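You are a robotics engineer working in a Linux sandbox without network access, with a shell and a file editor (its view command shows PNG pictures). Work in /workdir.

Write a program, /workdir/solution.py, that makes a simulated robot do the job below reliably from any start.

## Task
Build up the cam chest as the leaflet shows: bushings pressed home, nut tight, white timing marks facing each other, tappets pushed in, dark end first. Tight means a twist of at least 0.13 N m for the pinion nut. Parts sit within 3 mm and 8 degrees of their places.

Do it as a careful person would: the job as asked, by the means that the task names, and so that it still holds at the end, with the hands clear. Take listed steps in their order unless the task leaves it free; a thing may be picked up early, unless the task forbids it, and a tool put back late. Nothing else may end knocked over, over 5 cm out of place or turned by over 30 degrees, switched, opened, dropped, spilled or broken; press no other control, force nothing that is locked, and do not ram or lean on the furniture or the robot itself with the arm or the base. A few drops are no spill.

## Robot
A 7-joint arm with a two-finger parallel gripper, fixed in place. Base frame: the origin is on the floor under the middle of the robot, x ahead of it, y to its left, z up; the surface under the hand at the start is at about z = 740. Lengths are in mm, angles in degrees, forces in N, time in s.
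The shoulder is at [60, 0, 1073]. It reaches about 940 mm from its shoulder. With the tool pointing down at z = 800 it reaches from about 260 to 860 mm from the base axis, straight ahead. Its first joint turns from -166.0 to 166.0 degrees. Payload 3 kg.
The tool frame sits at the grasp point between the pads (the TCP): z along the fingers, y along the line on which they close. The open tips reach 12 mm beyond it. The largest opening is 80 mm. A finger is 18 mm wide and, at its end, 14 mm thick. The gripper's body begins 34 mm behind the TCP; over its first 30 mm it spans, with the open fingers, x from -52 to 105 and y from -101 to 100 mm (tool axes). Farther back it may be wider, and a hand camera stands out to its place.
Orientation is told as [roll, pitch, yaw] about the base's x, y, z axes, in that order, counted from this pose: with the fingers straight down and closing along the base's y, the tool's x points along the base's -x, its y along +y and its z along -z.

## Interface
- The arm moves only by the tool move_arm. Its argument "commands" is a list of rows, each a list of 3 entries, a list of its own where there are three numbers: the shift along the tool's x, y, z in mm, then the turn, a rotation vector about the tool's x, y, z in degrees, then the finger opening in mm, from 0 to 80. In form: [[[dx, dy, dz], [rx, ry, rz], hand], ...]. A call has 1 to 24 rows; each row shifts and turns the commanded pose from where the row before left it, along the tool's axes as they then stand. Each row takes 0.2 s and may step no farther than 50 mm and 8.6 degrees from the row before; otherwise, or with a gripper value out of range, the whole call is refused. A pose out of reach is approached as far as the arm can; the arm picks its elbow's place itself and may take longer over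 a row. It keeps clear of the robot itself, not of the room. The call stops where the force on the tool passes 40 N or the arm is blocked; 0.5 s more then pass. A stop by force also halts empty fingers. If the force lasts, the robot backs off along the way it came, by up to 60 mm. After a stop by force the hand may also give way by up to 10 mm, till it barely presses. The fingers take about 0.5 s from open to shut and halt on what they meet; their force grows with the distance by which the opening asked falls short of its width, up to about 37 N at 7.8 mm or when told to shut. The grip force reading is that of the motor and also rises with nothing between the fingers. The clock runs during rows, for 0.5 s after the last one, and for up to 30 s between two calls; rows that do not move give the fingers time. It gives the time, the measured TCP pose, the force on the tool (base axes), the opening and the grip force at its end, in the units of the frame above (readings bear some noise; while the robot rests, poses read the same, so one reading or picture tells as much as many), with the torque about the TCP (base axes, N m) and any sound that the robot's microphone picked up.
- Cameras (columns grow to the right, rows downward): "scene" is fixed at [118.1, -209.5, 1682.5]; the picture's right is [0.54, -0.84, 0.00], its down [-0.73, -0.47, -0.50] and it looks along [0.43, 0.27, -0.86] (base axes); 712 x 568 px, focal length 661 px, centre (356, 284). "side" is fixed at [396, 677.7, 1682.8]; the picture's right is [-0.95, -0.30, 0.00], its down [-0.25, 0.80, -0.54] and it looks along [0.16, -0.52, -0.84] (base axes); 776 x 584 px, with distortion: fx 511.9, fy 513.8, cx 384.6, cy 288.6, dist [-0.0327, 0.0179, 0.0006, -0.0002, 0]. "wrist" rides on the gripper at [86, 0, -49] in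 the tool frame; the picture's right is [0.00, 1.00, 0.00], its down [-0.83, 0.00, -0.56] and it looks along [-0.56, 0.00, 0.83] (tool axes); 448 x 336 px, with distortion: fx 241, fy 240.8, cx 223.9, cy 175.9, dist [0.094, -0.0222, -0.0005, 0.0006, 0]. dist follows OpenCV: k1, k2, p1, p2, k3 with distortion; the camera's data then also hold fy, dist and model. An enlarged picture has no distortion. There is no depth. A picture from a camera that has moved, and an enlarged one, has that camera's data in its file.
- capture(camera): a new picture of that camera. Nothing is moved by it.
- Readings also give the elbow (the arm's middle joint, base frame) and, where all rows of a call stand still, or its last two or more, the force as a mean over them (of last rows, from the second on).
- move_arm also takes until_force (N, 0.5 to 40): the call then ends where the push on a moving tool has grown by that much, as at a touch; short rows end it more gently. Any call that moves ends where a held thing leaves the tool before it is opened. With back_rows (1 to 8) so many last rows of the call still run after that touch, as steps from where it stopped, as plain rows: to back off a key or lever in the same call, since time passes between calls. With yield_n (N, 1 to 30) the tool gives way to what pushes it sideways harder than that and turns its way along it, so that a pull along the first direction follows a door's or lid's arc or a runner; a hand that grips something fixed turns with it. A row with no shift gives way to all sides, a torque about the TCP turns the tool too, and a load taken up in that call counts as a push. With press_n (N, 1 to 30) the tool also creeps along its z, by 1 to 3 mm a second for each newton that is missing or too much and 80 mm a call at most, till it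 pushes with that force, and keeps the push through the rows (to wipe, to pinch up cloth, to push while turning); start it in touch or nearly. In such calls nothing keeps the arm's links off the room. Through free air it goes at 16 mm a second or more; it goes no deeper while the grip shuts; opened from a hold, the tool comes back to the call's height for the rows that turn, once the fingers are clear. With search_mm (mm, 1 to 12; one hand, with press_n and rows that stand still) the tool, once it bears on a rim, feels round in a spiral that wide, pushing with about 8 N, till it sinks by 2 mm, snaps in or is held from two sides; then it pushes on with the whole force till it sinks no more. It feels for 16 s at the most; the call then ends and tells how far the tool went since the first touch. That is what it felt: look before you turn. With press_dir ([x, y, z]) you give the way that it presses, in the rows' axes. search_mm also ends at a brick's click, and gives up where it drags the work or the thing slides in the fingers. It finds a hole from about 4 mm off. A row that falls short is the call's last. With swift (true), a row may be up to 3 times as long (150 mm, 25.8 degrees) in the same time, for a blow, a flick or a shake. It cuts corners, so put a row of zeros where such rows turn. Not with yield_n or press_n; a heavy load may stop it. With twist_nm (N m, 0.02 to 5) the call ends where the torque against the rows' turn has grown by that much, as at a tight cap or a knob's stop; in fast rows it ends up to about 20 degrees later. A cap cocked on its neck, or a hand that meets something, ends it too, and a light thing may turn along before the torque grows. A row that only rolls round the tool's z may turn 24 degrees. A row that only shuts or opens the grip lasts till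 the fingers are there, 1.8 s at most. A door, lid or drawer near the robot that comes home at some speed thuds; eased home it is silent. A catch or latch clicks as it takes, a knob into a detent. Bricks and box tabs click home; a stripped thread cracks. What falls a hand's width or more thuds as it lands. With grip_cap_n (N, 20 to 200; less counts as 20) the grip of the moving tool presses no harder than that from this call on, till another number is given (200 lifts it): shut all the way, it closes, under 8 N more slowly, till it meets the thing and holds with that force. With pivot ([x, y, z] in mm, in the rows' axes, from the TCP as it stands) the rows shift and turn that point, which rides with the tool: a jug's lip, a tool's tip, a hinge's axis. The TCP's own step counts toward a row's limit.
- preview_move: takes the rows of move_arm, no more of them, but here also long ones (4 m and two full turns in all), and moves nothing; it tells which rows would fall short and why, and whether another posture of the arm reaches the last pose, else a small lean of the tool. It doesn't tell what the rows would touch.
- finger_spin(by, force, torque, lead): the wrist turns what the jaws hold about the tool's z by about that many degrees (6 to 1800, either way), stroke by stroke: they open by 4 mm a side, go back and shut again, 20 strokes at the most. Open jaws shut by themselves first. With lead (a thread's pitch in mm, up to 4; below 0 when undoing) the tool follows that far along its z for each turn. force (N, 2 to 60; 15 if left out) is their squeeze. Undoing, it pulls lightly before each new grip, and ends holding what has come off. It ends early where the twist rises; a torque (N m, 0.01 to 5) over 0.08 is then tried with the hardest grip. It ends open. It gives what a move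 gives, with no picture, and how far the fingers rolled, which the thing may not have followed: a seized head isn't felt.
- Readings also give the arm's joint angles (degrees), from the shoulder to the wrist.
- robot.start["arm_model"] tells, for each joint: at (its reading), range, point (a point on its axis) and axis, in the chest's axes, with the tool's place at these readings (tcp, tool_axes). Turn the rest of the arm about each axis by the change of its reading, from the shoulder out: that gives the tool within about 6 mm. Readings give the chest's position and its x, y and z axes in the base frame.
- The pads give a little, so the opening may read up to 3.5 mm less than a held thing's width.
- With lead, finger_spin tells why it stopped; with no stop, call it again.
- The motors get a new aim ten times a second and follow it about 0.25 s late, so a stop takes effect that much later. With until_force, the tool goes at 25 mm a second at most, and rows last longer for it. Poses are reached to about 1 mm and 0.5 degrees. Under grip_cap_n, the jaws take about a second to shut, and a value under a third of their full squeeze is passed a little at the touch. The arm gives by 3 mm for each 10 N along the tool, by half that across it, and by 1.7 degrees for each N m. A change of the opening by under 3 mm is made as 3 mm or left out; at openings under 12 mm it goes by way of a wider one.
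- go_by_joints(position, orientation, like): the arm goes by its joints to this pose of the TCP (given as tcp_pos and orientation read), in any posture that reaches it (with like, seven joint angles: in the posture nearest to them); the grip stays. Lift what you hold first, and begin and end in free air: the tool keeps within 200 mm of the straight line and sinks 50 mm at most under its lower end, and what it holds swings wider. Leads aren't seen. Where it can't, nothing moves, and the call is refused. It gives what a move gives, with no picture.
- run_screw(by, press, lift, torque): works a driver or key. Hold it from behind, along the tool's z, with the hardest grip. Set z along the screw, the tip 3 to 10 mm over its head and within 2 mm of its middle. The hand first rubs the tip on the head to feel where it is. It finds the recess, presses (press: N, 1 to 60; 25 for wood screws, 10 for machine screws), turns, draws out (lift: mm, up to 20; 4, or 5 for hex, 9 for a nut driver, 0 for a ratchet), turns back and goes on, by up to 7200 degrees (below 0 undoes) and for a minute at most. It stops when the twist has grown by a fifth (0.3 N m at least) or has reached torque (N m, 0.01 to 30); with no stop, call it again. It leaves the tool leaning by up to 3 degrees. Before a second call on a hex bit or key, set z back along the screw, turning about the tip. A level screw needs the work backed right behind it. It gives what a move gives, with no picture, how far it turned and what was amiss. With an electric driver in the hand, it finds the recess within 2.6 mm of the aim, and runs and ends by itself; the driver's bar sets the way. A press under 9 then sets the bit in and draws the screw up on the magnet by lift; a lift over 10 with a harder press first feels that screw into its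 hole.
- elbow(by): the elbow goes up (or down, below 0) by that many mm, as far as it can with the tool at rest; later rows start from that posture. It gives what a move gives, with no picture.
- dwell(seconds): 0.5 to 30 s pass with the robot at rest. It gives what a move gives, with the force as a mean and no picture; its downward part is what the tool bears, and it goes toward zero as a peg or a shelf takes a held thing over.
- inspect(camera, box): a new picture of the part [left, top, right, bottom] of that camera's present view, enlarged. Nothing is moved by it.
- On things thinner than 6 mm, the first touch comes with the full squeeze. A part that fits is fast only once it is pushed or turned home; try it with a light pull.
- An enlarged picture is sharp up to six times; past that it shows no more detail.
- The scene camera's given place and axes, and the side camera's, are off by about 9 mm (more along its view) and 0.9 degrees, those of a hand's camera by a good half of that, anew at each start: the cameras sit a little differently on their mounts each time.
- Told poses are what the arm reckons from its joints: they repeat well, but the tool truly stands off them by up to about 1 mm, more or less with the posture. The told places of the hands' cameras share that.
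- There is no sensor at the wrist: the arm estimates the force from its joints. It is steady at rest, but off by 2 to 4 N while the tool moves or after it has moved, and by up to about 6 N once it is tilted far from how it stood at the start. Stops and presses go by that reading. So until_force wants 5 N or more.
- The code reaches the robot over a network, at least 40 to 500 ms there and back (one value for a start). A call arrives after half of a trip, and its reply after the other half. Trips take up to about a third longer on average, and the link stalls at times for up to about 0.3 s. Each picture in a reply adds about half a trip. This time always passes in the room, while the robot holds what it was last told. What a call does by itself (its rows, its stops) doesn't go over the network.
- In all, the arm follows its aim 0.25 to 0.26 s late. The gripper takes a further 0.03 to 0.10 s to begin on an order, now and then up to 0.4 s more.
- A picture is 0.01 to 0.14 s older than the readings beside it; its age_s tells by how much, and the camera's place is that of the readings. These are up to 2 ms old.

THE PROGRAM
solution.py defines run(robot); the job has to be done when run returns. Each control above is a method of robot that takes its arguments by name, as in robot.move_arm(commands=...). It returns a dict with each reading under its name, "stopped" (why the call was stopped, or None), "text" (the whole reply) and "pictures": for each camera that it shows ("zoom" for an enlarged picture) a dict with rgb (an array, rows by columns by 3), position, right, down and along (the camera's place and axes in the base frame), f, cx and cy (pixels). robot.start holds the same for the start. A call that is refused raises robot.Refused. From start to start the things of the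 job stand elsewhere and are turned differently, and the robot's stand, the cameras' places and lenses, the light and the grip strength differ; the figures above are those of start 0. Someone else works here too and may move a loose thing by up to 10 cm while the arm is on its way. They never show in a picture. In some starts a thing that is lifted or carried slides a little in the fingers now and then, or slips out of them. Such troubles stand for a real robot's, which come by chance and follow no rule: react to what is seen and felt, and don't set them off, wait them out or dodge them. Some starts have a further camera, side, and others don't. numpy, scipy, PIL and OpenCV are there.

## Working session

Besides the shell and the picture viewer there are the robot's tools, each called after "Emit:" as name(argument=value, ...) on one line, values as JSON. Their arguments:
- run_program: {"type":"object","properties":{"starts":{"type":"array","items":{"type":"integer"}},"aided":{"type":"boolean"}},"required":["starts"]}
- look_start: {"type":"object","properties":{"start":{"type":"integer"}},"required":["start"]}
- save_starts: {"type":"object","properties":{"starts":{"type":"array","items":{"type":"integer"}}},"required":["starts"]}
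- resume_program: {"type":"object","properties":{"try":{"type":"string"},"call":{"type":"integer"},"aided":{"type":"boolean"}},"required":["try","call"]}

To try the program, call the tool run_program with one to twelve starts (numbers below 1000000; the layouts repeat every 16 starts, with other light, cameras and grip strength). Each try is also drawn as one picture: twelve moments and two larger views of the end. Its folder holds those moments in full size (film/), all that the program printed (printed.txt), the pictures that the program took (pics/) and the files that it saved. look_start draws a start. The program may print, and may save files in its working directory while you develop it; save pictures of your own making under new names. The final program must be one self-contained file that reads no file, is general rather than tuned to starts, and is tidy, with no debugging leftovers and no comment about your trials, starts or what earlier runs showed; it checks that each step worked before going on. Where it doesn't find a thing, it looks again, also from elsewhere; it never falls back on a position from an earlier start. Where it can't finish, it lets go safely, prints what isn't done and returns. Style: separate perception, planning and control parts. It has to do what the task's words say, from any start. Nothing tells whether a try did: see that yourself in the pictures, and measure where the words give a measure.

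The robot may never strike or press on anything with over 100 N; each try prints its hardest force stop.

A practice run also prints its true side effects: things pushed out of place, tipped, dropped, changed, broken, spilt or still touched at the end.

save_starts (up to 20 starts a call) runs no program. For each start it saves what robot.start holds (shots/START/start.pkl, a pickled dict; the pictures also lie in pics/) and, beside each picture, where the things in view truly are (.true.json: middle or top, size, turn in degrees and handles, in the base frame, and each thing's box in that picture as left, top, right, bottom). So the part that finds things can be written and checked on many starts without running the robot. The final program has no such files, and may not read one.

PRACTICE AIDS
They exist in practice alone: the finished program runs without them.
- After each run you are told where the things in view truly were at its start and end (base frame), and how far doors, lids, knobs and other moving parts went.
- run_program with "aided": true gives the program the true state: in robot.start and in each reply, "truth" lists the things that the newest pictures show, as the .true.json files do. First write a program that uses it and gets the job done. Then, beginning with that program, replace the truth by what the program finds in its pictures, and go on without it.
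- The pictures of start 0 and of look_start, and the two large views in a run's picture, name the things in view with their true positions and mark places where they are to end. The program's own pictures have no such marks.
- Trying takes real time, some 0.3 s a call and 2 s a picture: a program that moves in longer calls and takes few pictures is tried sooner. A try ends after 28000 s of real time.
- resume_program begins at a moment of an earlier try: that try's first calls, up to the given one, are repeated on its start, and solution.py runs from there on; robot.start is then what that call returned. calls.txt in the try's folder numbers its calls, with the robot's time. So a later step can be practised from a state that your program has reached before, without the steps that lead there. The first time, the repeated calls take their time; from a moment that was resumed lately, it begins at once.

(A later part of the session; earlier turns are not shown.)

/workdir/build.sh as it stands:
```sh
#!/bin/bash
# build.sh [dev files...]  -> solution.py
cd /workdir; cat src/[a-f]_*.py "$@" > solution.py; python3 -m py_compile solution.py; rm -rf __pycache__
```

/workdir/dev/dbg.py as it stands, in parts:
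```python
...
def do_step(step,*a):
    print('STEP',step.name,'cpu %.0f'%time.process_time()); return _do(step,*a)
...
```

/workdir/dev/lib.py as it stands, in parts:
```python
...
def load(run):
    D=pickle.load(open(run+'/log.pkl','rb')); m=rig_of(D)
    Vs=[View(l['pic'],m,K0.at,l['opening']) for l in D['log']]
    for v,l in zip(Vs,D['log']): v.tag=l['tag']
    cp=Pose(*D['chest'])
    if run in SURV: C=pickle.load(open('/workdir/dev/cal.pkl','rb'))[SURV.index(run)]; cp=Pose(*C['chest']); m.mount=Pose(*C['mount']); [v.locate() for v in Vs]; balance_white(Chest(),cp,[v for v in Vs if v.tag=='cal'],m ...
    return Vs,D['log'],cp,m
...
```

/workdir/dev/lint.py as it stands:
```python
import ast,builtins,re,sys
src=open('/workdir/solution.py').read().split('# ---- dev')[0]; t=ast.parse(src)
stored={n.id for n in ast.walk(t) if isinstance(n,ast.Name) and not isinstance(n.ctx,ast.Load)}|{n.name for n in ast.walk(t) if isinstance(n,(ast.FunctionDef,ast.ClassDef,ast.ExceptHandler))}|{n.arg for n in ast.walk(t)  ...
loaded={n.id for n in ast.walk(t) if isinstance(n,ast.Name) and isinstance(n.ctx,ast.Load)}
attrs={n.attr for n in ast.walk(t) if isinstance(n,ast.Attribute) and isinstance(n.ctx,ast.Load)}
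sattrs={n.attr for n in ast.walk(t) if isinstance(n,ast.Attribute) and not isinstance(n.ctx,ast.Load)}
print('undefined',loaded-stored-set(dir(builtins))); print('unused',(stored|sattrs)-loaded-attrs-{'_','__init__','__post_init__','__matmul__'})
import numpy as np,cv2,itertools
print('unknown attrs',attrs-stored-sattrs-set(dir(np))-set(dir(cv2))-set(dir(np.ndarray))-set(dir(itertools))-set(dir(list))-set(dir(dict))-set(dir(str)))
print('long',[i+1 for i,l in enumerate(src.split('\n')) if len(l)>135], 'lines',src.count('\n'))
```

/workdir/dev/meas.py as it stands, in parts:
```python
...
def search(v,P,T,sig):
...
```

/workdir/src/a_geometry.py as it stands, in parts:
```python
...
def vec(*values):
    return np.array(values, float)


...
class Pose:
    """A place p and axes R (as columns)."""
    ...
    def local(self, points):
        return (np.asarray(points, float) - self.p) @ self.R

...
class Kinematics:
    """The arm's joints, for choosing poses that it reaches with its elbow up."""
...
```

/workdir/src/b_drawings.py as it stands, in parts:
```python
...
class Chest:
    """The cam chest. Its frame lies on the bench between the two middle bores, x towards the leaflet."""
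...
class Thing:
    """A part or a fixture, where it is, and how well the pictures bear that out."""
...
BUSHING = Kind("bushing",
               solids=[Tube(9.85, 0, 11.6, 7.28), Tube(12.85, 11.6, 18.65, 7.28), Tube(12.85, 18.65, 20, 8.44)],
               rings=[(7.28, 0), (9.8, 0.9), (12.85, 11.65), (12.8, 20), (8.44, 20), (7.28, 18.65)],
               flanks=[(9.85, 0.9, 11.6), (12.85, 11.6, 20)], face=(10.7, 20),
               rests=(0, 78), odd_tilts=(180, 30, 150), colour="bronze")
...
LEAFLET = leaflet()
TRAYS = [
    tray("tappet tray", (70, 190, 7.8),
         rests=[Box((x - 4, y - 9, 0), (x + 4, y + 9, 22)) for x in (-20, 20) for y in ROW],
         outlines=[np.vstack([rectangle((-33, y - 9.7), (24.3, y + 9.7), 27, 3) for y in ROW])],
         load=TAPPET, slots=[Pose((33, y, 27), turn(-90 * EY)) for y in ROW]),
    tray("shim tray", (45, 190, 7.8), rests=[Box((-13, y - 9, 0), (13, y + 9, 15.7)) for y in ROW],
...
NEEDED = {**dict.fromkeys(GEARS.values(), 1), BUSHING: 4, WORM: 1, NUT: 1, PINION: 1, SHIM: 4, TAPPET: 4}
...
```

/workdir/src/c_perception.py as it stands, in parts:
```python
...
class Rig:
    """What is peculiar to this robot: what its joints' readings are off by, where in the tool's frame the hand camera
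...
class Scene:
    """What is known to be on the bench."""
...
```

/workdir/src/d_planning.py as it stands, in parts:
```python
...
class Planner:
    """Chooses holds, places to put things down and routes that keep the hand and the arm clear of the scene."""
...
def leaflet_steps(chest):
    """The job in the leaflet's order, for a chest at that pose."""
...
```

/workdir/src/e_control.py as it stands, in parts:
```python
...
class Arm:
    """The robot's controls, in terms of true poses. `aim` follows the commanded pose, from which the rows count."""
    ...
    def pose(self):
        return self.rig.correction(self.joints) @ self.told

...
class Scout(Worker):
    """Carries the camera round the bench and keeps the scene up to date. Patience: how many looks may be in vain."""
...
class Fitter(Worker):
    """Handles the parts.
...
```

Emit:
run_program(starts=[2004,120,121,122,123,124,125,126,127,128,129,130], aided=false)

```text
start 2004: the program ran to its end; ended at 980 s after 568 calls; force stops 0; side effects: none; picture: runs/027_start2004/film.png
truly, at the start (base frame, mm): red cam gear middle [750.0, -370.0, 776.0], turned 60.0 degrees; yellow cam gear middle [458.0, -145.0, 776.0], turned 137.0 degrees; green cam gear middle [821.0, -248.0, 776.0], turned 127.0 degrees; blue cam gear middle [417.0, -238.0, 776.0], turned -110.0 degrees; oil pump worm middle [225.0, -363.0, 755.0], turned 107.0 degrees; pinion gear middle [95.0, -506.0, 745.0], turned 32.0 degrees; tappet middle [197.0, -556.0, 768.0], turned -132.0 degrees; brass shim middle [269.0, -602.0, 757.0], turned -135.0 degrees; tappet middle [166.0, -590.0, 768.0], turned -132.0 degrees; brass shim middle [236.0, -635.0, 757.0], turned -135.0 degrees; tappet middle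 [135.0, -624.0, 768.0], turned -132.0 degrees; brass shim middle [204.0, -668.0, 757.0], turned -135.0 degrees; tappet middle [104.0, -658.0, 768.0], turned -132.0 degrees; brass shim middle [171.0, -700.0, 757.0], turned -135.0 degrees; bronze bushing middle [507.0, -79.0, 750.0], turned 24.0 degrees; bronze bushing middle [652.0, -70.0, 750.0], turned 10.0 degrees
truly, at the end (base frame, mm): red cam gear middle [460.0, -391.0, 807.0], turned -134.0 degrees; yellow cam gear middle [409.0, -412.0, 807.0], turned -135.0 degrees; green cam gear middle [370.0, -451.0, 807.0], turned -135.0 degrees; blue cam gear middle [348.0, -503.0, 807.0], turned -134.0 degrees; oil pump worm middle [433.0, -446.0, 795.0], turned 147.0 degrees; pinion gear middle [433.0, -446.0, 816.0], turned -135.0 degrees; tappet middle [443.0, -350.0, 797.0], turned -158.0 degrees; brass shim middle [460.0, -390.0, 823.0], turned -144.0 degrees; tappet middle [392.0, -371.0, 797.0], turned -158.0 degrees; brass shim middle [409.0, -411.0, 823.0], turned 85.0 degrees; tappet middle [329.0, -434.0, 797.0], turned -112.0 degrees; brass shim middle [369.0, -451.0, 823.0], turned -45.0 degrees; tappet middle [307.0, -486.0, 797.0], turned -112.0 degrees; brass shim middle [348.0, -503.0, 823.0], turned -24.0 degrees; bronze bushing middle [460.0, -390.0, 778.0], turned 99.0 degrees; bronze bushing middle [409.0, -412.0, 778.0], turned 65.0 degrees

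start 120: the program ran to its end; ended at 1612 s after 770 calls; force stops 0; side effects: none; picture: runs/027_start120/film.png
truly, at the start (base frame, mm): red cam gear middle [620.0, 175.0, 781.0], turned -50.0 degrees; yellow cam gear middle [712.0, 228.0, 776.0], turned -167.0 degrees; green cam gear middle [409.0, 213.0, 776.0], turned 146.0 degrees; blue cam gear middle [367.0, 84.0, 776.0], turned 47.0 degrees; oil pump worm middle [410.0, -293.0, 755.0], turned -163.0 degrees; pinion gear middle [728.0, -273.0, 745.0], turned 54.0 degrees; tappet middle [535.0, -236.0, 768.0], turned -90.0 degrees; brass shim middle [608.0, -219.0, 757.0], turned -90.0 degrees; tappet middle [535.0, -282.0, 768.0], turned -90.0 degrees; brass shim middle [608.0, -265.0, 757.0], turned -90.0 degrees; tappet middle [535.0, -328.0, 768.0], turned -90.0 degrees; brass shim middle [608.0, -311.0, 757.0], turned -90.0 degrees; tappet middle [535.0, -374.0, 768.0], turned -90.0 degrees; brass shim middle [608.0, -357.0, 757.0], turned -90.0 degrees; bronze bushing middle [519.0, 437.0, 750.0], turned 84.0 degrees; bronze bushing middle [800.0, 297.0, 750.0], turned -83.0 degrees
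truly, at the end (base frame, mm): red cam gear middle [602.0, 49.0, 807.0], turned -91.0 degrees; yellow cam gear middle [580.0, -2.0, 807.0], turned -90.0 degrees; green cam gear middle [580.0, -58.0, 807.0], turned -89.0 degrees; blue cam gear middle [602.0, -109.0, 807.0], turned -93.0 degrees; oil pump worm middle [621.0, -10.0, 795.0], turned -23.0 degrees; pinion gear middle [621.0, -10.0, 816.0], turned -90.0 degrees; tappet middle [561.0, 66.0, 797.0], turned -113.0 degrees; brass shim middle [601.0, 49.0, 823.0], turned -80.0 degrees; tappet middle [540.0, 14.0, 797.0], turned -113.0 degrees; brass shim middle [580.0, -2.0, 823.0], turned 167.0 degrees; tappet middle [540.0, -75.0, 797.0], turned -68.0 degrees; brass shim middle [580.0, -58.0, 823.0], turned 0.0 degrees; tappet middle [561.0, -126.0, 797.0], turned -68.0 degrees; brass shim middle [602.0, -109.0, 823.0], turned 20.0 degrees; bronze bushing middle [580.0, -2.0, 778.0], turned 155.0 degrees; bronze bushing middle [601.0, -109.0, 778.0], turned 125.0 degrees

start 121: the program ran to its end; ended at 1316 s after 687 calls; force stops 0; side effects: none; picture: runs/027_start121/film.png
truly, at the start (base frame, mm): red cam gear middle [655.0, 32.0, 772.0], turned 151.0 degrees; yellow cam gear middle [477.0, 64.0, 763.0], turned 97.0 degrees; green cam gear middle [734.0, 142.0, 776.0], turned 139.0 degrees; blue cam gear middle [404.0, 94.0, 776.0], turned 103.0 degrees; oil pump worm middle [429.0, -243.0, 755.0], turned -17.0 degrees; pinion gear middle [698.0, -311.0, 753.0], turned 148.0 degrees; tappet middle [543.0, -311.0, 768.0], turned -91.0 degrees; brass shim middle [616.0, -336.0, 757.0], turned -90.0 degrees; tappet middle [542.0, -357.0, 768.0], turned -91.0 degrees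; brass shim middle [616.0, -382.0, 757.0], turned -90.0 degrees; tappet middle [540.0, -403.0, 768.0], turned -91.0 degrees; brass shim middle [616.0, -428.0, 757.0], turned -90.0 degrees; tappet middle [539.0, -449.0, 768.0], turned -91.0 degrees; brass shim middle [616.0, -474.0, 757.0], turned -90.0 degrees; bronze bushing middle [568.0, 293.0, 750.0], turned -9.0 degrees; bronze bushing middle [697.0, 244.0, 758.0], turned 75.0 degrees
truly, at the end (base frame, mm): red cam gear middle [601.0, -51.0, 807.0], turned -91.0 degrees; yellow cam gear middle [580.0, -102.0, 807.0], turned -90.0 degrees; green cam gear middle [580.0, -158.0, 807.0], turned -90.0 degrees; blue cam gear middle [602.0, -209.0, 807.0], turned -90.0 degrees; oil pump worm middle [621.0, -109.0, 795.0], turned 124.0 degrees; pinion gear middle [621.0, -110.0, 816.0], turned -86.0 degrees; tappet middle [540.0, -175.0, 797.0], turned -67.0 degrees; brass shim middle [601.0, -51.0, 823.0], turned -100.0 degrees; tappet middle [561.0, -34.0, 797.0], turned -112.0 degrees; brass shim middle [580.0, -102.0, 823.0], turned 130.0 degrees; tappet middle [540.0, -86.0, 797.0], turned -113.0 degrees; brass shim middle [580.0, -158.0, 823.0], turned -1.0 degrees; tappet middle [561.0, -226.0, 797.0], turned -68.0 degrees; brass shim middle [601.0, -209.0, 823.0], turned 19.0 degrees; bronze bushing middle [601.0, -51.0, 778.0], turned 30.0 degrees; bronze bushing middle [580.0, -158.0, 778.0], turned -74.0 degrees

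start 122: the program ran to its end; ended at 1099 s after 578 calls; force stops 0; side effects: none; picture: runs/027_start122/film.png
truly, at the start (base frame, mm): red cam gear middle [476.0, 79.0, 776.0], turned 164.0 degrees; yellow cam gear middle [693.0, 139.0, 763.0], turned 121.0 degrees; green cam gear middle [350.0, 120.0, 776.0], turned 98.0 degrees; blue cam gear middle [594.0, 440.0, 776.0], turned 40.0 degrees; oil pump worm middle [398.0, -354.0, 755.0], turned 123.0 degrees; pinion gear middle [787.0, -314.0, 745.0], turned 80.0 degrees; tappet middle [452.0, -129.0, 768.0], turned -78.0 degrees; brass shim middle [595.0, -234.0, 757.0], turned -103.0 degrees; tappet middle [462.0, -174.0, 768.0], turned -78.0 degrees; brass shim middle [585.0, -278.0, 757.0], turned -103.0 degrees; tappet middle [472.0, -219.0, 768.0], turned -78.0 degrees; brass shim middle [575.0, -323.0, 757.0], turned -103.0 degrees; tappet middle [481.0, -264.0, 768.0], turned -78.0 degrees; brass shim middle [564.0, -368.0, 757.0], turned -103.0 degrees; bronze bushing middle [697.0, 241.0, 750.0], turned 126.0 degrees; bronze bushing middle [465.0, 272.0, 750.0], turned 19.0 degrees
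truly, at the end (base frame, mm): red cam gear middle [602.0, 49.0, 807.0], turned -89.0 degrees; yellow cam gear middle [580.0, -2.0, 807.0], turned -89.0 degrees; green cam gear middle [580.0, -58.0, 807.0], turned -90.0 degrees; blue cam gear middle [602.0, -109.0, 807.0], turned -90.0 degrees; oil pump worm middle [622.0, -9.0, 795.0], turned -156.0 degrees; pinion gear middle [621.0, -10.0, 816.0], turned -90.0 degrees; tappet middle [561.0, 66.0, 797.0], turned -113.0 degrees; brass shim middle [601.0, 49.0, 823.0], turned -80.0 degrees; tappet middle [540.0, 14.0, 797.0], turned -113.0 degrees; brass shim middle [580.0, -3.0, 823.0], turned 131.0 degrees; tappet middle [540.0, -75.0, 797.0], turned -68.0 degrees; brass shim middle [580.0, -58.0, 823.0], turned 0.0 degrees; tappet middle [561.0, -126.0, 797.0], turned -67.0 degrees; brass shim middle [602.0, -109.0, 823.0], turned 20.0 degrees; bronze bushing middle [580.0, -2.0, 778.0], turned 6.0 degrees; bronze bushing middle [601.0, 49.0, 778.0], turned 173.0 degrees

start 123: the program ran to its end; ended at 1080 s after 628 calls; force stops 0; side effects: none; picture: runs/027_start123/film.png
truly, at the start (base frame, mm): red cam gear middle [544.0, 194.0, 774.0], turned 166.0 degrees; yellow cam gear middle [487.0, 322.0, 776.0], turned 81.0 degrees; green cam gear middle [359.0, 60.0, 776.0], turned -67.0 degrees; blue cam gear middle [460.0, -49.0, 776.0], turned -150.0 degrees; oil pump worm middle [710.0, -131.0, 753.0], turned -25.0 degrees; pinion gear middle [828.0, -355.0, 745.0], turned -84.0 degrees; tappet middle [416.0, -198.0, 768.0], turned -77.0 degrees; brass shim middle [607.0, -161.0, 757.0], turned -106.0 degrees; tappet middle [427.0, -243.0, 768.0], turned -77.0 degrees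; brass shim middle [594.0, -205.0, 757.0], turned -106.0 degrees; tappet middle [437.0, -288.0, 768.0], turned -77.0 degrees; brass shim middle [582.0, -249.0, 757.0], turned -106.0 degrees; tappet middle [448.0, -333.0, 768.0], turned -77.0 degrees; brass shim middle [569.0, -294.0, 757.0], turned -106.0 degrees; bronze bushing middle [536.0, 495.0, 750.0], turned -65.0 degrees; bronze bushing middle [856.0, 213.0, 750.0], turned -150.0 degrees
truly, at the end (base frame, mm): red cam gear middle [602.0, 99.0, 807.0], turned -90.0 degrees; yellow cam gear middle [580.0, 48.0, 807.0], turned -90.0 degrees; green cam gear middle [580.0, -8.0, 807.0], turned -90.0 degrees; blue cam gear middle [602.0, -59.0, 807.0], turned -91.0 degrees; oil pump worm middle [621.0, 40.0, 795.0], turned 136.0 degrees; pinion gear middle [622.0, 41.0, 816.0], turned -90.0 degrees; tappet middle [561.0, 116.0, 797.0], turned -112.0 degrees; brass shim middle [602.0, 100.0, 823.0], turned -99.0 degrees; tappet middle [540.0, 64.0, 797.0], turned -112.0 degrees; brass shim middle [580.0, 48.0, 823.0], turned 130.0 degrees; tappet middle [540.0, -25.0, 797.0], turned -68.0 degrees; brass shim middle [580.0, -8.0, 823.0], turned 0.0 degrees; tappet middle [561.0, -76.0, 797.0], turned -67.0 degrees; brass shim middle [602.0, -59.0, 823.0], turned 20.0 degrees; bronze bushing middle [601.0, 99.0, 778.0], turned -48.0 degrees; bronze bushing middle [601.0, -59.0, 778.0], turned -65.0 degrees

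start 124: the program ran to its end; ended at 1133 s after 576 calls; force stops 0; side effects: none; picture: runs/027_start124/film.png
truly, at the start (base frame, mm): red cam gear middle [484.0, 76.0, 776.0], turned -37.0 degrees; yellow cam gear middle [431.0, 280.0, 776.0], turned -10.0 degrees; green cam gear middle [718.0, 208.0, 776.0], turned -101.0 degrees; blue cam gear middle [454.0, -170.0, 776.0], turned 86.0 degrees; oil pump worm middle [464.0, -10.0, 755.0], turned 19.0 degrees; pinion gear middle [418.0, -351.0, 745.0], turned 4.0 degrees; tappet middle [518.0, -256.0, 768.0], turned -90.0 degrees; brass shim middle [600.0, -277.0, 757.0], turned -87.0 degrees; tappet middle [518.0, -302.0, 768.0], turned -90.0 degrees; brass shim middle [602.0, -323.0, 757.0], turned -87.0 degrees; tappet middle [519.0, -348.0, 768.0], turned -90.0 degrees; brass shim middle [604.0, -368.0, 757.0], turned -87.0 degrees; tappet middle [519.0, -394.0, 768.0], turned -90.0 degrees; brass shim middle [607.0, -414.0, 757.0], turned -87.0 degrees; bronze bushing middle [460.0, 167.0, 750.0], turned -125.0 degrees; bronze bushing middle [693.0, 120.0, 750.0], turned 10.0 degrees
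truly, at the end (base frame, mm): red cam gear middle [602.0, -1.0, 807.0], turned -90.0 degrees; yellow cam gear middle [580.0, -52.0, 807.0], turned -90.0 degrees; green cam gear middle [580.0, -108.0, 807.0], turned -91.0 degrees; blue cam gear middle [602.0, -159.0, 807.0], turned -91.0 degrees; oil pump worm middle [621.0, -60.0, 795.0], turned -173.0 degrees; pinion gear middle [621.0, -60.0, 816.0], turned -92.0 degrees; tappet middle [561.0, 16.0, 797.0], turned -113.0 degrees; brass shim middle [602.0, -1.0, 823.0], turned -100.0 degrees; tappet middle [540.0, -36.0, 797.0], turned -113.0 degrees; brass shim middle [580.0, -53.0, 823.0], turned -50.0 degrees; tappet middle [540.0, -124.0, 797.0], turned -68.0 degrees; brass shim middle [580.0, -108.0, 823.0], turned -1.0 degrees; tappet middle [561.0, -176.0, 797.0], turned -67.0 degrees; brass shim middle [602.0, -159.0, 823.0], turned 20.0 degrees; bronze bushing middle [601.0, -1.0, 778.0], turned -135.0 degrees; bronze bushing middle [580.0, -108.0, 778.0], turned -79.0 degrees

start 125: the program ran to its end; ended at 974 s after 601 calls; force stops 0; side effects: none; picture: runs/027_start125/film.png
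truly, at the start (base frame, mm): red cam gear middle [440.0, 86.0, 776.0], turned -97.0 degrees; yellow cam gear middle [772.0, 245.0, 776.0], turned -155.0 degrees; green cam gear middle [419.0, 417.0, 776.0], turned 147.0 degrees; blue cam gear middle [480.0, -66.0, 763.0], turned 138.0 degrees; oil pump worm middle [390.0, -325.0, 755.0], turned -4.0 degrees; pinion gear middle [712.0, -123.0, 745.0], turned -86.0 degrees; tappet middle [543.0, -240.0, 768.0], turned -90.0 degrees; brass shim middle [616.0, -236.0, 757.0], turned -90.0 degrees; tappet middle [543.0, -286.0, 768.0], turned -90.0 degrees; brass shim middle [616.0, -282.0, 757.0], turned -90.0 degrees; tappet middle [543.0, -332.0, 768.0], turned -90.0 degrees; brass shim middle [616.0, -328.0, 757.0], turned -90.0 degrees; tappet middle [543.0, -378.0, 768.0], turned -90.0 degrees; brass shim middle [616.0, -374.0, 757.0], turned -90.0 degrees; bronze bushing middle [416.0, 171.0, 750.0], turned 165.0 degrees; bronze bushing middle [599.0, 445.0, 750.0], turned -4.0 degrees
truly, at the end (base frame, mm): red cam gear middle [602.0, 49.0, 807.0], turned -89.0 degrees; yellow cam gear middle [580.0, -2.0, 807.0], turned -89.0 degrees; green cam gear middle [580.0, -58.0, 807.0], turned -90.0 degrees; blue cam gear middle [602.0, -109.0, 807.0], turned -91.0 degrees; oil pump worm middle [622.0, -9.0, 795.0], turned 142.0 degrees; pinion gear middle [622.0, -9.0, 816.0], turned -90.0 degrees; tappet middle [561.0, 66.0, 797.0], turned -112.0 degrees; brass shim middle [602.0, 49.0, 823.0], turned -70.0 degrees; tappet middle [540.0, 14.0, 797.0], turned -113.0 degrees; brass shim middle [580.0, -2.0, 823.0], turned 130.0 degrees; tappet middle [540.0, -75.0, 797.0], turned -67.0 degrees; brass shim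 middle [580.0, -58.0, 823.0], turned 0.0 degrees; tappet middle [561.0, -126.0, 797.0], turned -67.0 degrees; brass shim middle [602.0, -110.0, 823.0], turned 18.0 degrees; bronze bushing middle [601.0, 49.0, 778.0], turned 155.0 degrees; bronze bushing middle [580.0, -58.0, 778.0], turned -105.0 degrees

start 126: the program ran to its end; ended at 1018 s after 624 calls; force stops 0; side effects: none; picture: runs/027_start126/film.png
truly, at the start (base frame, mm): red cam gear middle [695.0, 256.0, 763.0], turned -27.0 degrees; yellow cam gear middle [433.0, 383.0, 776.0], turned 139.0 degrees; green cam gear middle [459.0, 79.0, 776.0], turned -171.0 degrees; blue cam gear middle [466.0, -52.0, 763.0], turned 164.0 degrees; oil pump worm middle [724.0, 114.0, 755.0], turned 81.0 degrees; pinion gear middle [833.0, -219.0, 745.0], turned 125.0 degrees; tappet middle [488.0, -176.0, 768.0], turned -73.0 degrees; brass shim middle [611.0, -119.0, 757.0], turned -88.0 degrees; tappet middle [502.0, -220.0, 768.0], turned -73.0 degrees; brass shim middle [613.0, -165.0, 757.0], turned -88.0 degrees; tappet middle [515.0, -264.0, 768.0], turned -73.0 degrees; brass shim middle [614.0, -211.0, 757.0], turned -88.0 degrees; tappet middle [528.0, -308.0, 768.0], turned -73.0 degrees; brass shim middle [616.0, -257.0, 757.0], turned -88.0 degrees; bronze bushing middle [583.0, 524.0, 750.0], turned -116.0 degrees; bronze bushing middle [445.0, 147.0, 750.0], turned -64.0 degrees
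truly, at the end (base frame, mm): red cam gear middle [602.0, 149.0, 807.0], turned -89.0 degrees; yellow cam gear middle [580.0, 98.0, 807.0], turned -89.0 degrees; green cam gear middle [580.0, 42.0, 807.0], turned -90.0 degrees; blue cam gear middle [602.0, -9.0, 807.0], turned -90.0 degrees; oil pump worm middle [621.0, 91.0, 795.0], turned -129.0 degrees; pinion gear middle [621.0, 90.0, 816.0], turned -90.0 degrees; tappet middle [561.0, 166.0, 797.0], turned -113.0 degrees; brass shim middle [602.0, 149.0, 823.0], turned -79.0 degrees; tappet middle [540.0, 115.0, 797.0], turned -113.0 degrees; brass shim middle [581.0, 97.0, 823.0], turned -50.0 degrees; tappet middle [540.0, 25.0, 797.0], turned -67.0 degrees; brass shim middle [580.0, 43.0, 823.0], turned 0.0 degrees; tappet middle [561.0, -26.0, 797.0], turned -68.0 degrees; brass shim middle [601.0, -9.0, 823.0], turned 19.0 degrees; bronze bushing middle [580.0, 42.0, 778.0], turned 153.0 degrees; bronze bushing middle [601.0, 149.0, 778.0], turned 105.0 degrees

start 127: the program ran to its end; ended at 1094 s after 667 calls; force stops 0; side effects: none; picture: runs/027_start127/film.png
truly, at the start (base frame, mm): red cam gear middle [746.0, 252.0, 776.0], turned -110.0 degrees; yellow cam gear middle [587.0, 439.0, 776.0], turned 56.0 degrees; green cam gear middle [684.0, 184.0, 763.0], turned 167.0 degrees; blue cam gear middle [458.0, 428.0, 776.0], turned -162.0 degrees; oil pump worm middle [714.0, -438.0, 753.0], turned 174.0 degrees; pinion gear middle [719.0, -346.0, 753.0], turned 34.0 degrees; tappet middle [496.0, -271.0, 768.0], turned -101.0 degrees; brass shim middle [602.0, -252.0, 757.0], turned -86.0 degrees; tappet middle [487.0, -316.0, 768.0], turned -101.0 degrees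; brass shim middle [604.0, -298.0, 757.0], turned -86.0 degrees; tappet middle [478.0, -362.0, 768.0], turned -101.0 degrees; brass shim middle [607.0, -344.0, 757.0], turned -86.0 degrees; tappet middle [469.0, -407.0, 768.0], turned -101.0 degrees; brass shim middle [610.0, -390.0, 757.0], turned -86.0 degrees; bronze bushing middle [580.0, 349.0, 758.0], turned -6.0 degrees; bronze bushing middle [387.0, 134.0, 750.0], turned 111.0 degrees
truly, at the end (base frame, mm): red cam gear middle [602.0, 49.0, 807.0], turned -90.0 degrees; yellow cam gear middle [580.0, -2.0, 807.0], turned -92.0 degrees; green cam gear middle [580.0, -58.0, 807.0], turned -89.0 degrees; blue cam gear middle [602.0, -109.0, 807.0], turned -90.0 degrees; oil pump worm middle [622.0, -9.0, 795.0], turned -23.0 degrees; pinion gear middle [622.0, -10.0, 816.0], turned -86.0 degrees; tappet middle [561.0, 66.0, 797.0], turned -113.0 degrees; brass shim middle [601.0, 49.0, 823.0], turned -100.0 degrees; tappet middle [539.0, 14.0, 797.0], turned -113.0 degrees; brass shim middle [581.0, -2.0, 823.0], turned -50.0 degrees; tappet middle [540.0, -75.0, 797.0], turned -68.0 degrees; brass shim middle [580.0, -58.0, 823.0], turned 0.0 degrees; tappet middle [561.0, -126.0, 797.0], turned -68.0 degrees; brass shim middle [602.0, -109.0, 823.0], turned 20.0 degrees; bronze bushing middle [580.0, -58.0, 778.0], turned -127.0 degrees; bronze bushing middle [601.0, 49.0, 778.0], turned -119.0 degrees

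start 128: the program ran to its end; ended at 1032 s after 614 calls; force stops 0; side effects: none; picture: runs/027_start128/film.png
truly, at the start (base frame, mm): red cam gear middle [596.0, 278.0, 781.0], turned -45.0 degrees; yellow cam gear middle [473.0, 156.0, 776.0], turned -32.0 degrees; green cam gear middle [680.0, 372.0, 776.0], turned -14.0 degrees; blue cam gear middle [455.0, 285.0, 763.0], turned -122.0 degrees; oil pump worm middle [793.0, -171.0, 755.0], turned -21.0 degrees; pinion gear middle [440.0, -195.0, 745.0], turned -166.0 degrees; tappet middle [514.0, -142.0, 768.0], turned -81.0 degrees; brass shim middle [616.0, -136.0, 757.0], turned -90.0 degrees; tappet middle [521.0, -187.0, 768.0], turned -81.0 degrees; brass shim middle [616.0, -182.0, 757.0], turned -90.0 degrees; tappet middle [528.0, -233.0, 768.0], turned -81.0 degrees; brass shim middle [616.0, -228.0, 757.0], turned -90.0 degrees; tappet middle [535.0, -278.0, 768.0], turned -81.0 degrees; brass shim middle [616.0, -274.0, 757.0], turned -90.0 degrees; bronze bushing middle [586.0, 560.0, 750.0], turned -21.0 degrees; bronze bushing middle [394.0, 430.0, 750.0], turned 93.0 degrees
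truly, at the end (base frame, mm): red cam gear middle [602.0, 149.0, 807.0], turned -89.0 degrees; yellow cam gear middle [580.0, 98.0, 807.0], turned -90.0 degrees; green cam gear middle [580.0, 42.0, 807.0], turned -89.0 degrees; blue cam gear middle [602.0, -9.0, 807.0], turned -89.0 degrees; oil pump worm middle [621.0, 91.0, 795.0], turned 39.0 degrees; pinion gear middle [622.0, 91.0, 816.0], turned -90.0 degrees; tappet middle [561.0, 166.0, 797.0], turned -113.0 degrees; brass shim middle [601.0, 150.0, 823.0], turned -100.0 degrees; tappet middle [540.0, 115.0, 797.0], turned -113.0 degrees; brass shim middle [580.0, 98.0, 823.0], turned -49.0 degrees; tappet middle [540.0, 26.0, 797.0], turned -68.0 degrees; brass shim middle [580.0, 42.0, 823.0], turned 1.0 degrees; tappet middle [561.0, -26.0, 797.0], turned -67.0 degrees; brass shim middle [601.0, -9.0, 823.0], turned 20.0 degrees; bronze bushing middle [580.0, 98.0, 778.0], turned 79.0 degrees; bronze bushing middle [601.0, 149.0, 778.0], turned -118.0 degrees

start 129: the program ran to its end; ended at 1066 s after 566 calls; force stops 0; side effects: none; picture: runs/027_start129/film.png
truly, at the start (base frame, mm): red cam gear middle [794.0, 343.0, 776.0], turned -145.0 degrees; yellow cam gear middle [556.0, 488.0, 776.0], turned -129.0 degrees; green cam gear middle [488.0, 51.0, 776.0], turned 120.0 degrees; blue cam gear middle [363.0, 390.0, 776.0], turned -128.0 degrees; oil pump worm middle [724.0, -41.0, 755.0], turned 129.0 degrees; pinion gear middle [804.0, -279.0, 745.0], turned -39.0 degrees; tappet middle [464.0, -180.0, 768.0], turned -104.0 degrees; brass shim middle [572.0, -202.0, 757.0], turned -101.0 degrees; tappet middle [452.0, -225.0, 768.0], turned -104.0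 degrees; brass shim middle [563.0, -247.0, 757.0], turned -101.0 degrees; tappet middle [441.0, -269.0, 768.0], turned -104.0 degrees; brass shim middle [555.0, -292.0, 757.0], turned -101.0 degrees; tappet middle [429.0, -314.0, 768.0], turned -104.0 degrees; brass shim middle [546.0, -337.0, 757.0], turned -101.0 degrees; bronze bushing middle [432.0, 314.0, 750.0], turned -54.0 degrees; bronze bushing middle [667.0, 388.0, 758.0], turned 142.0 degrees
truly, at the end (base frame, mm): red cam gear middle [602.0, 99.0, 807.0], turned -91.0 degrees; yellow cam gear middle [580.0, 48.0, 807.0], turned -89.0 degrees; green cam gear middle [580.0, -8.0, 807.0], turned -91.0 degrees; blue cam gear middle [602.0, -59.0, 807.0], turned -90.0 degrees; oil pump worm middle [621.0, 41.0, 795.0], turned -80.0 degrees; pinion gear middle [621.0, 40.0, 816.0], turned -90.0 degrees; tappet middle [561.0, 116.0, 797.0], turned -112.0 degrees; brass shim middle [602.0, 99.0, 823.0], turned -101.0 degrees; tappet middle [540.0, 65.0, 797.0], turned -113.0 degrees; brass shim middle [580.0, 47.0, 823.0], turned 41.0 degrees; tappet middle [540.0, -25.0, 797.0], turned -67.0 degrees; brass shim middle [580.0, -8.0, 823.0], turned -1.0 degrees; tappet middle [561.0, -76.0, 797.0], turned -67.0 degrees; brass shim middle [602.0, -59.0, 823.0], turned 20.0 degrees; bronze bushing middle [580.0, 48.0, 778.0], turned 36.0 degrees; bronze bushing middle [580.0, -8.0, 778.0], turned 152.0 degrees

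start 130: the program ran to its end; ended at 1125 s after 579 calls; force stops 1, the hardest at 40 N; side effects: none; picture: runs/027_start130/film.png
truly, at the start (base frame, mm): red cam gear middle [472.0, 93.0, 776.0], turned -72.0 degrees; yellow cam gear middle [330.0, 279.0, 776.0], turned 107.0 degrees; green cam gear middle [474.0, 248.0, 776.0], turned -1.0 degrees; blue cam gear middle [435.0, -9.0, 776.0], turned 88.0 degrees; oil pump worm middle [715.0, -22.0, 755.0], turned -13.0 degrees; pinion gear middle [843.0, -153.0, 745.0], turned 149.0 degrees; tappet middle [437.0, -100.0, 768.0], turned -100.0 degrees; brass shim middle [564.0, -123.0, 757.0], turned -99.0 degrees; tappet middle [429.0, -145.0, 768.0], turned -100.0 degrees; brass shim middle [556.0, -169.0, 757.0], turned -99.0 degrees; tappet middle [421.0, -190.0, 768.0], turned -100.0 degrees; brass shim middle [548.0, -214.0, 757.0], turned -99.0 degrees; tappet middle [413.0, -236.0, 768.0], turned -100.0 degrees; brass shim middle [541.0, -259.0, 757.0], turned -99.0 degrees; bronze bushing middle [730.0, 221.0, 750.0], turned 123.0 degrees; bronze bushing middle [612.0, 549.0, 750.0], turned -80.0 degrees
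truly, at the end (base frame, mm): red cam gear middle [602.0, 149.0, 807.0], turned -89.0 degrees; yellow cam gear middle [580.0, 98.0, 807.0], turned -89.0 degrees; green cam gear middle [580.0, 42.0, 807.0], turned -90.0 degrees; blue cam gear middle [602.0, -9.0, 807.0], turned -90.0 degrees; oil pump worm middle [621.0, 91.0, 795.0], turned 141.0 degrees; pinion gear middle [622.0, 90.0, 816.0], turned -90.0 degrees; tappet middle [561.0, 166.0, 797.0], turned -112.0 degrees; brass shim middle [602.0, 149.0, 823.0], turned -120.0 degrees; tappet middle [539.0, 114.0, 797.0], turned -112.0 degrees; brass shim middle [580.0, 97.0, 823.0], turned 131.0 degrees; tappet middle [540.0, 26.0, 797.0], turned -68.0 degrees; brass shim middle [580.0, 42.0, 823.0], turned 0.0 degrees; tappet middle [561.0, -26.0, 797.0], turned -67.0 degrees; brass shim middle [602.0, -10.0, 823.0], turned 20.0 degrees; bronze bushing middle [580.0, 98.0, 778.0], turned -35.0 degrees; bronze bushing middle [580.0, 42.0, 778.0], turned 10.0 degrees
```

```bash
cd /workdir; ./build.sh; for r in runs/027_*; do echo "== $r $(grep -c '^STEP' $r/out.txt) $(grep -h 'built up\|^Stopped\|Traceback\|Error' $r/out.txt | cut -c1-90) | $(tail -1 $r/out.txt | cut -c1-40)"; grep -h '^[a-z].*: ' $r/out.txt | cut -c1-70; done
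```

```text
== runs/027_start120 19 The cam chest is built up. | real 1698 cpu 141 clock 1611
green bushing: the arm was stopped: the held thing left the tool; the 
green bushing: the arm was stopped: stopped in row 2: the held thing l
green bushing: the bushing isn't where it was
green cam gear: the green cam gear isn't where it was
yellow shim: the arm was stopped: stopped in row 3: the held thing lef
== runs/027_start121 19 The cam chest is built up. | real 1596 cpu 155 clock 1316
pinion: the arm was stopped: the held thing left the tool; the command
green cam gear: the green cam gear isn't where it was
== runs/027_start122 19 The cam chest is built up. | real 1380 cpu 99 clock 1099
red bushing: the bushing isn't where it was
== runs/027_start123 19 The cam chest is built up. | real 1398 cpu 111 clock 1080
== runs/027_start124 19 The cam chest is built up. | real 1473 cpu 99 clock 1132
worm: the worm isn't where it was
== runs/027_start125 19 The cam chest is built up. | real 1279 cpu 105 clock 974
== runs/027_start126 19 The cam chest is built up. | real 1288 cpu 103 clock 1018
green cam gear: the green cam gear isn't where it was
== runs/027_start127 19 The cam chest is built up. | real 1377 cpu 123 clock 1094
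worm: the arm was stopped: the held thing left the tool; the commanded
pinion: the arm was stopped: stopped in row 4: the held thing left the
pinion: the arm was stopped: stopped in row 2: the held thing left the
== runs/027_start128 19 The cam chest is built up. | real 1356 cpu 126 clock 1032
== runs/027_start129 19 The cam chest is built up. | real 1367 cpu 117 clock 1065
pinion: the pinion isn't where it was
== runs/027_start130 19 The cam chest is built up. | real 1357 cpu 97 clock 1125
== runs/027_start2004 19 The cam chest is built up. | real 1305 cpu 108 clock 980
worm: the worm isn't where it was
```

```bash
cd /workdir; grep -n -m1 -B3 "stops so far" runs/027_start130/out.txt | cut -c1-260; cat dev/x0.py; cp /tmp/s2004.pkl dev/surveys/s2004.pkl; sed -n 283,287p runs/026_start2004/calls.txt
```

```text
97-    #160 232s release  [579.03  43.21 817.1 ] e [-1.1  0.5  0.3] F [0.0, 0.5, -0.2] op 33.2 0.1  
98-    #161 233s press_bushing/set_opening  [579.13  43.21 817.1 ] e [-0.8  0.3  0.2] F [0.1, 0.5, -0.2] op 12.1 0.0  
99-    #162 234s press_bushing/approach  [579.83  42.82 812.2 ] e [-0.2  0.2 -0.4] F [0.7, -0.8, 0.2] op 12.1 0.0  
100:    #163 239s press_bushing/feel [30] [580.63  43.42 801.1 ] e [ 0.6  0.9 17.5] F [-0.6, 0.1, 0.0] op 12.1 0.0 heard=snap stops so far=1, the hardest at 40 N stopped in row 20=the force on the tool passed its limit at 40 N (the readings are from after the 

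def restore(robot,run,call=0):
    import pickle,glob
    D=pickle.load(open(glob.glob(f'/workdir/runs/{run}')[0]+'/log.pkl','rb'))
    e=[e for e in D['ev'] if e['ev']=='plan' and e['call']>=call][0]['scene']
    K={k.name:k for k in [*NEEDED,LEAFLET,*TRAYS]}
    sc=Scene(Thing(Chest(),Pose(*e['chest']))); sc.fixtures,sc.loose,sc.fitted=([Thing(K[t[0]],Pose(t[1],t[2]),t[3]) for t in e[k]] for k in('fix','loose','fitted'))
    if 'wrist' not in robot.start['pictures']: robot.start['pictures']=robot.capture(camera='wrist')['pictures']
    if 'arm_model' not in robot.start: robot.start['arm_model']=pickle.load(open('/workdir/shots/%d/start.pkl'%(int(run.split('start')[1])%16),'rb'))['arm_model']
    m=Rig(Kinematics(robot.start)); m.mount=Pose(*D['mount']); m.white=D['white']; m.offsets=D.get('offsets',m.offsets); arm=Arm(robot,m); _S['scene']=sc
    P=Planner(Kinematics(robot.start),sc)
    return arm,sc,P,Scout(arm,P),Fitter(arm,P)
283 464.8 s move_arm
284 466.5 s move_arm
285 467.8 s move_arm
286 469.4 s go_by_joints
287 469.6 s inspect
```

```bash
cd /workdir; cat > dev/x_2004.py <<'E'

def run(robot):
    import pickle
    D=pickle.load(open('/workdir/dev/surveys/s2004.pkl','rb')); K={k.name:k for k in [*NEEDED,LEAFLET,*TRAYS]}
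    sc=Scene(Thing(Chest(),Pose(*D['chest']))); sc.fixtures,sc.loose=([Thing(K[t[0]],Pose(t[1],t[2]),t[3]) for t in D[k] if t[0]!='bushing'] for k in('fix','loose'))
    steps=leaflet_steps(sc.chest.pose); sc.fitted=[Thing(s.kind,s.home) for s in steps[:3]]
    if 'wrist' not in robot.start['pictures']: robot.start['pictures']=robot.capture(camera='wrist')['pictures']
    if 'arm_model' not in robot.start: robot.start['arm_model']=pickle.load(open('/workdir/shots/4/start.pkl','rb'))['arm_model']
    m=Rig(Kinematics(robot.start)); m.mount=Pose(*D['mount']); m.white=D['white']; m.offsets=D['offsets']; arm=Arm(robot,m); arm.asked_opening=0.; _S['scene']=sc
    P=Planner(Kinematics(robot.start),sc); scout,fitter=Scout(arm,P),Fitter(arm,P)
    scout.search(BUSHING,sc.chest.pose@vec(100,170,12)); print('TRAY',sc.chest.pose.local(sc.fixtures[3].pose.p))
    for s in steps[3:]: do_step(s,scout,fitter)
    print('built up')
E
./build.sh dev/x_2004.py dev/dbg.py
```

```text
(no output)
```

Emit:
resume_program(try="026_start2004", call=285, aided=false)

```text
start 2004: the program ran to its end; ended at 1357 s after 418 calls; force stops 0; side effects: none; picture: runs/028_start2004/film.png
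truly, at the start (base frame, mm): red cam gear middle [750.0, -370.0, 776.0], turned 60.0 degrees; yellow cam gear middle [458.0, -145.0, 776.0], turned 137.0 degrees; green cam gear middle [821.0, -248.0, 776.0], turned 127.0 degrees; blue cam gear middle [417.0, -238.0, 776.0], turned -110.0 degrees; oil pump worm middle [225.0, -363.0, 755.0], turned 107.0 degrees; pinion gear middle [95.0, -506.0, 745.0], turned 32.0 degrees; tappet middle [197.0, -556.0, 768.0], turned -132.0 degrees; brass shim middle [269.0, -602.0, 757.0], turned -135.0 degrees; tappet middle [166.0, -590.0, 768.0], turned -132.0 degrees; brass shim middle [236.0, -635.0, 757.0], turned -135.0 degrees; tappet middle [135.0, -624.0, 768.0], turned -132.0 degrees; brass shim middle [204.0, -668.0, 757.0], turned -135.0 degrees; tappet middle [104.0, -658.0, 768.0], turned -132.0 degrees; brass shim middle [171.0, -700.0, 757.0], turned -135.0 degrees; bronze bushing middle [507.0, -79.0, 750.0], turned 24.0 degrees; bronze bushing middle [652.0, -70.0, 750.0], turned 10.0 degrees
truly, at the end (base frame, mm): red cam gear middle [460.0, -391.0, 807.0], turned -135.0 degrees; yellow cam gear middle [409.0, -412.0, 807.0], turned -134.0 degrees; green cam gear middle [370.0, -451.0, 807.0], turned -135.0 degrees; blue cam gear middle [348.0, -503.0, 807.0], turned -135.0 degrees; oil pump worm middle [432.0, -446.0, 795.0], turned -124.0 degrees; pinion gear middle [433.0, -446.0, 816.0], turned -136.0 degrees; tappet middle [443.0, -350.0, 797.0], turned -157.0 degrees; brass shim middle [460.0, -391.0, 823.0], turned -145.0 degrees; tappet middle [392.0, -371.0, 797.0], turned -158.0 degrees; brass shim middle [409.0, -411.0, 823.0], turned 85.0 degrees; tappet middle [329.0, -434.0, 797.0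], turned -112.0 degrees; brass shim middle [369.0, -451.0, 823.0], turned -45.0 degrees; tappet middle [308.0, -486.0, 797.0], turned -112.0 degrees; brass shim middle [348.0, -502.0, 823.0], turned -42.0 degrees; bronze bushing middle [460.0, -390.0, 778.0], turned 99.0 degrees; bronze bushing middle [409.0, -412.0, 778.0], turned 69.0 degrees
```

```bash
cd /workdir; ./build.sh; r=$(ls -d runs/028*); echo $r; grep -h '^[A-Za-z]\|  plan\|  stock' $r/out.txt | cut -c1-170 | head -32; tail -3 $r/out.txt | cut -c1-150
```

```text
runs/028_start2004
  stock [0] 3 r0 4s bush(74,185,15 t144 0.57) | doubt
TRAY [  0.65 266.44   0.  ]
STEP blue bushing cpu 13
  plan bush(74,185,15 t144 0.57) 5s lee6 ('bushing', 'picktilt 19', 'lean -125', 'bite 6.0', ('stage', array([-183.,  377.,   15.]), 78))
  stock [7] 3 r0 1s bush(-184,372,12 t75 0.52) | doubt
  plan bush(-184,372,12 t75 0.52) 3s lee6 ('bushing', 'picktilt 0', 'lean 75', 'bite 9.0', ('stage', array([-191.,  374.,    5.]), 0))
  stock [14] 3 r0 0s bush(-191,374,9 t0 0.61) | doubt
  plan bush(-191,374,9 t0 0.61) 1s lee6 ('bushing', 'picktilt 0', 'lean 0', 'bite 4.0', 'final')
STEP worm cpu 27
  plan worm(-164,-67,15 t0 0.58) 0s lee6 ('worm', 'picktilt 0', 'lean 0', 'bite 6.0', 'final')
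STEP pinion cpu 28
  plan pini(-154,-260,5 t0 0.46) 0s lee6 ('pinion', 'picktilt 0', 'lean 0', 'bite 3.3', 'final')
STEP nut cpu 30
  plan nut(133,-343,12 t0 0.52) 1s lee6 ('nut', 'picktilt 0', 'lean 0', 'bite 3.7', 'final')
STEP yellow cam gear cpu 32
  plan yell(-153,250,36 t0 0.58) 1s lee6 ('yellow cam gear', 'picktilt 0', 'lean 0', 'bite 9.5', 'final')
STEP red cam gear cpu 34
  plan red (211,298,36 t0 0.54) 0s lee6 ('red cam gear', 'picktilt 0', 'lean 0', 'bite 9.5', 'final')
STEP green cam gear cpu 35
  plan gree(175,435,36 t0 0.52) 0s lee6 ('green cam gear', 'picktilt 20', 'lean 20', 'bite 7.0', 'final')
STEP blue cam gear cpu 37
  plan blue(-117,157,36 t0 0.58) 1s lee6 ('blue cam gear', 'picktilt 0', 'lean 0', 'bite 9.5', 'final')
STEP red shim cpu 39
  plan shim(36,-206,17 t0 0.54) 1s lee6 ('shim', 'picktilt 0', 'lean 0', 'bite 0.5', 'final')
STEP yellow shim cpu 40
  plan shim(36,-251,17 t0 0.57) 1s lee6 ('shim', 'picktilt 0', 'lean 0', 'bite 0.5', 'final')
STEP green shim cpu 42
  plan shim(36,-297,17 t0 0.56) 1s lee6 ('shim', 'picktilt 0', 'lean 0', 'bite 4.0', 'final')
STEP blue shim cpu 44
  plan shim(36,-343,17 t0 0.57) 1s lee6 ('shim', 'picktilt 0', 'lean 0', 'bite 4.0', 'final')
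STEP red tappet cpu 45
  plan tapp(-47,-224,27 t89 0.48) 0s lee6 ('tappet', 'picktilt 0', 'lean 90', 'bite 9.7', 'final')
built up
FINISHED
real 743 cpu 49 clock 1357
```

```bash
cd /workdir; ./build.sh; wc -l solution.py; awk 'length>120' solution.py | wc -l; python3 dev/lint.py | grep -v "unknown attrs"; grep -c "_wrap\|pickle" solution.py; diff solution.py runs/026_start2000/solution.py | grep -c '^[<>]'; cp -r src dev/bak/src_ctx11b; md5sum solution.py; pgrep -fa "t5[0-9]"
```

```text
2349 solution.py
0
undefined set()
unused {None, 'run'}
long [] lines 2349
0
19
5188acfcbfd15bc703aadaf46f9c37f9  solution.py
```

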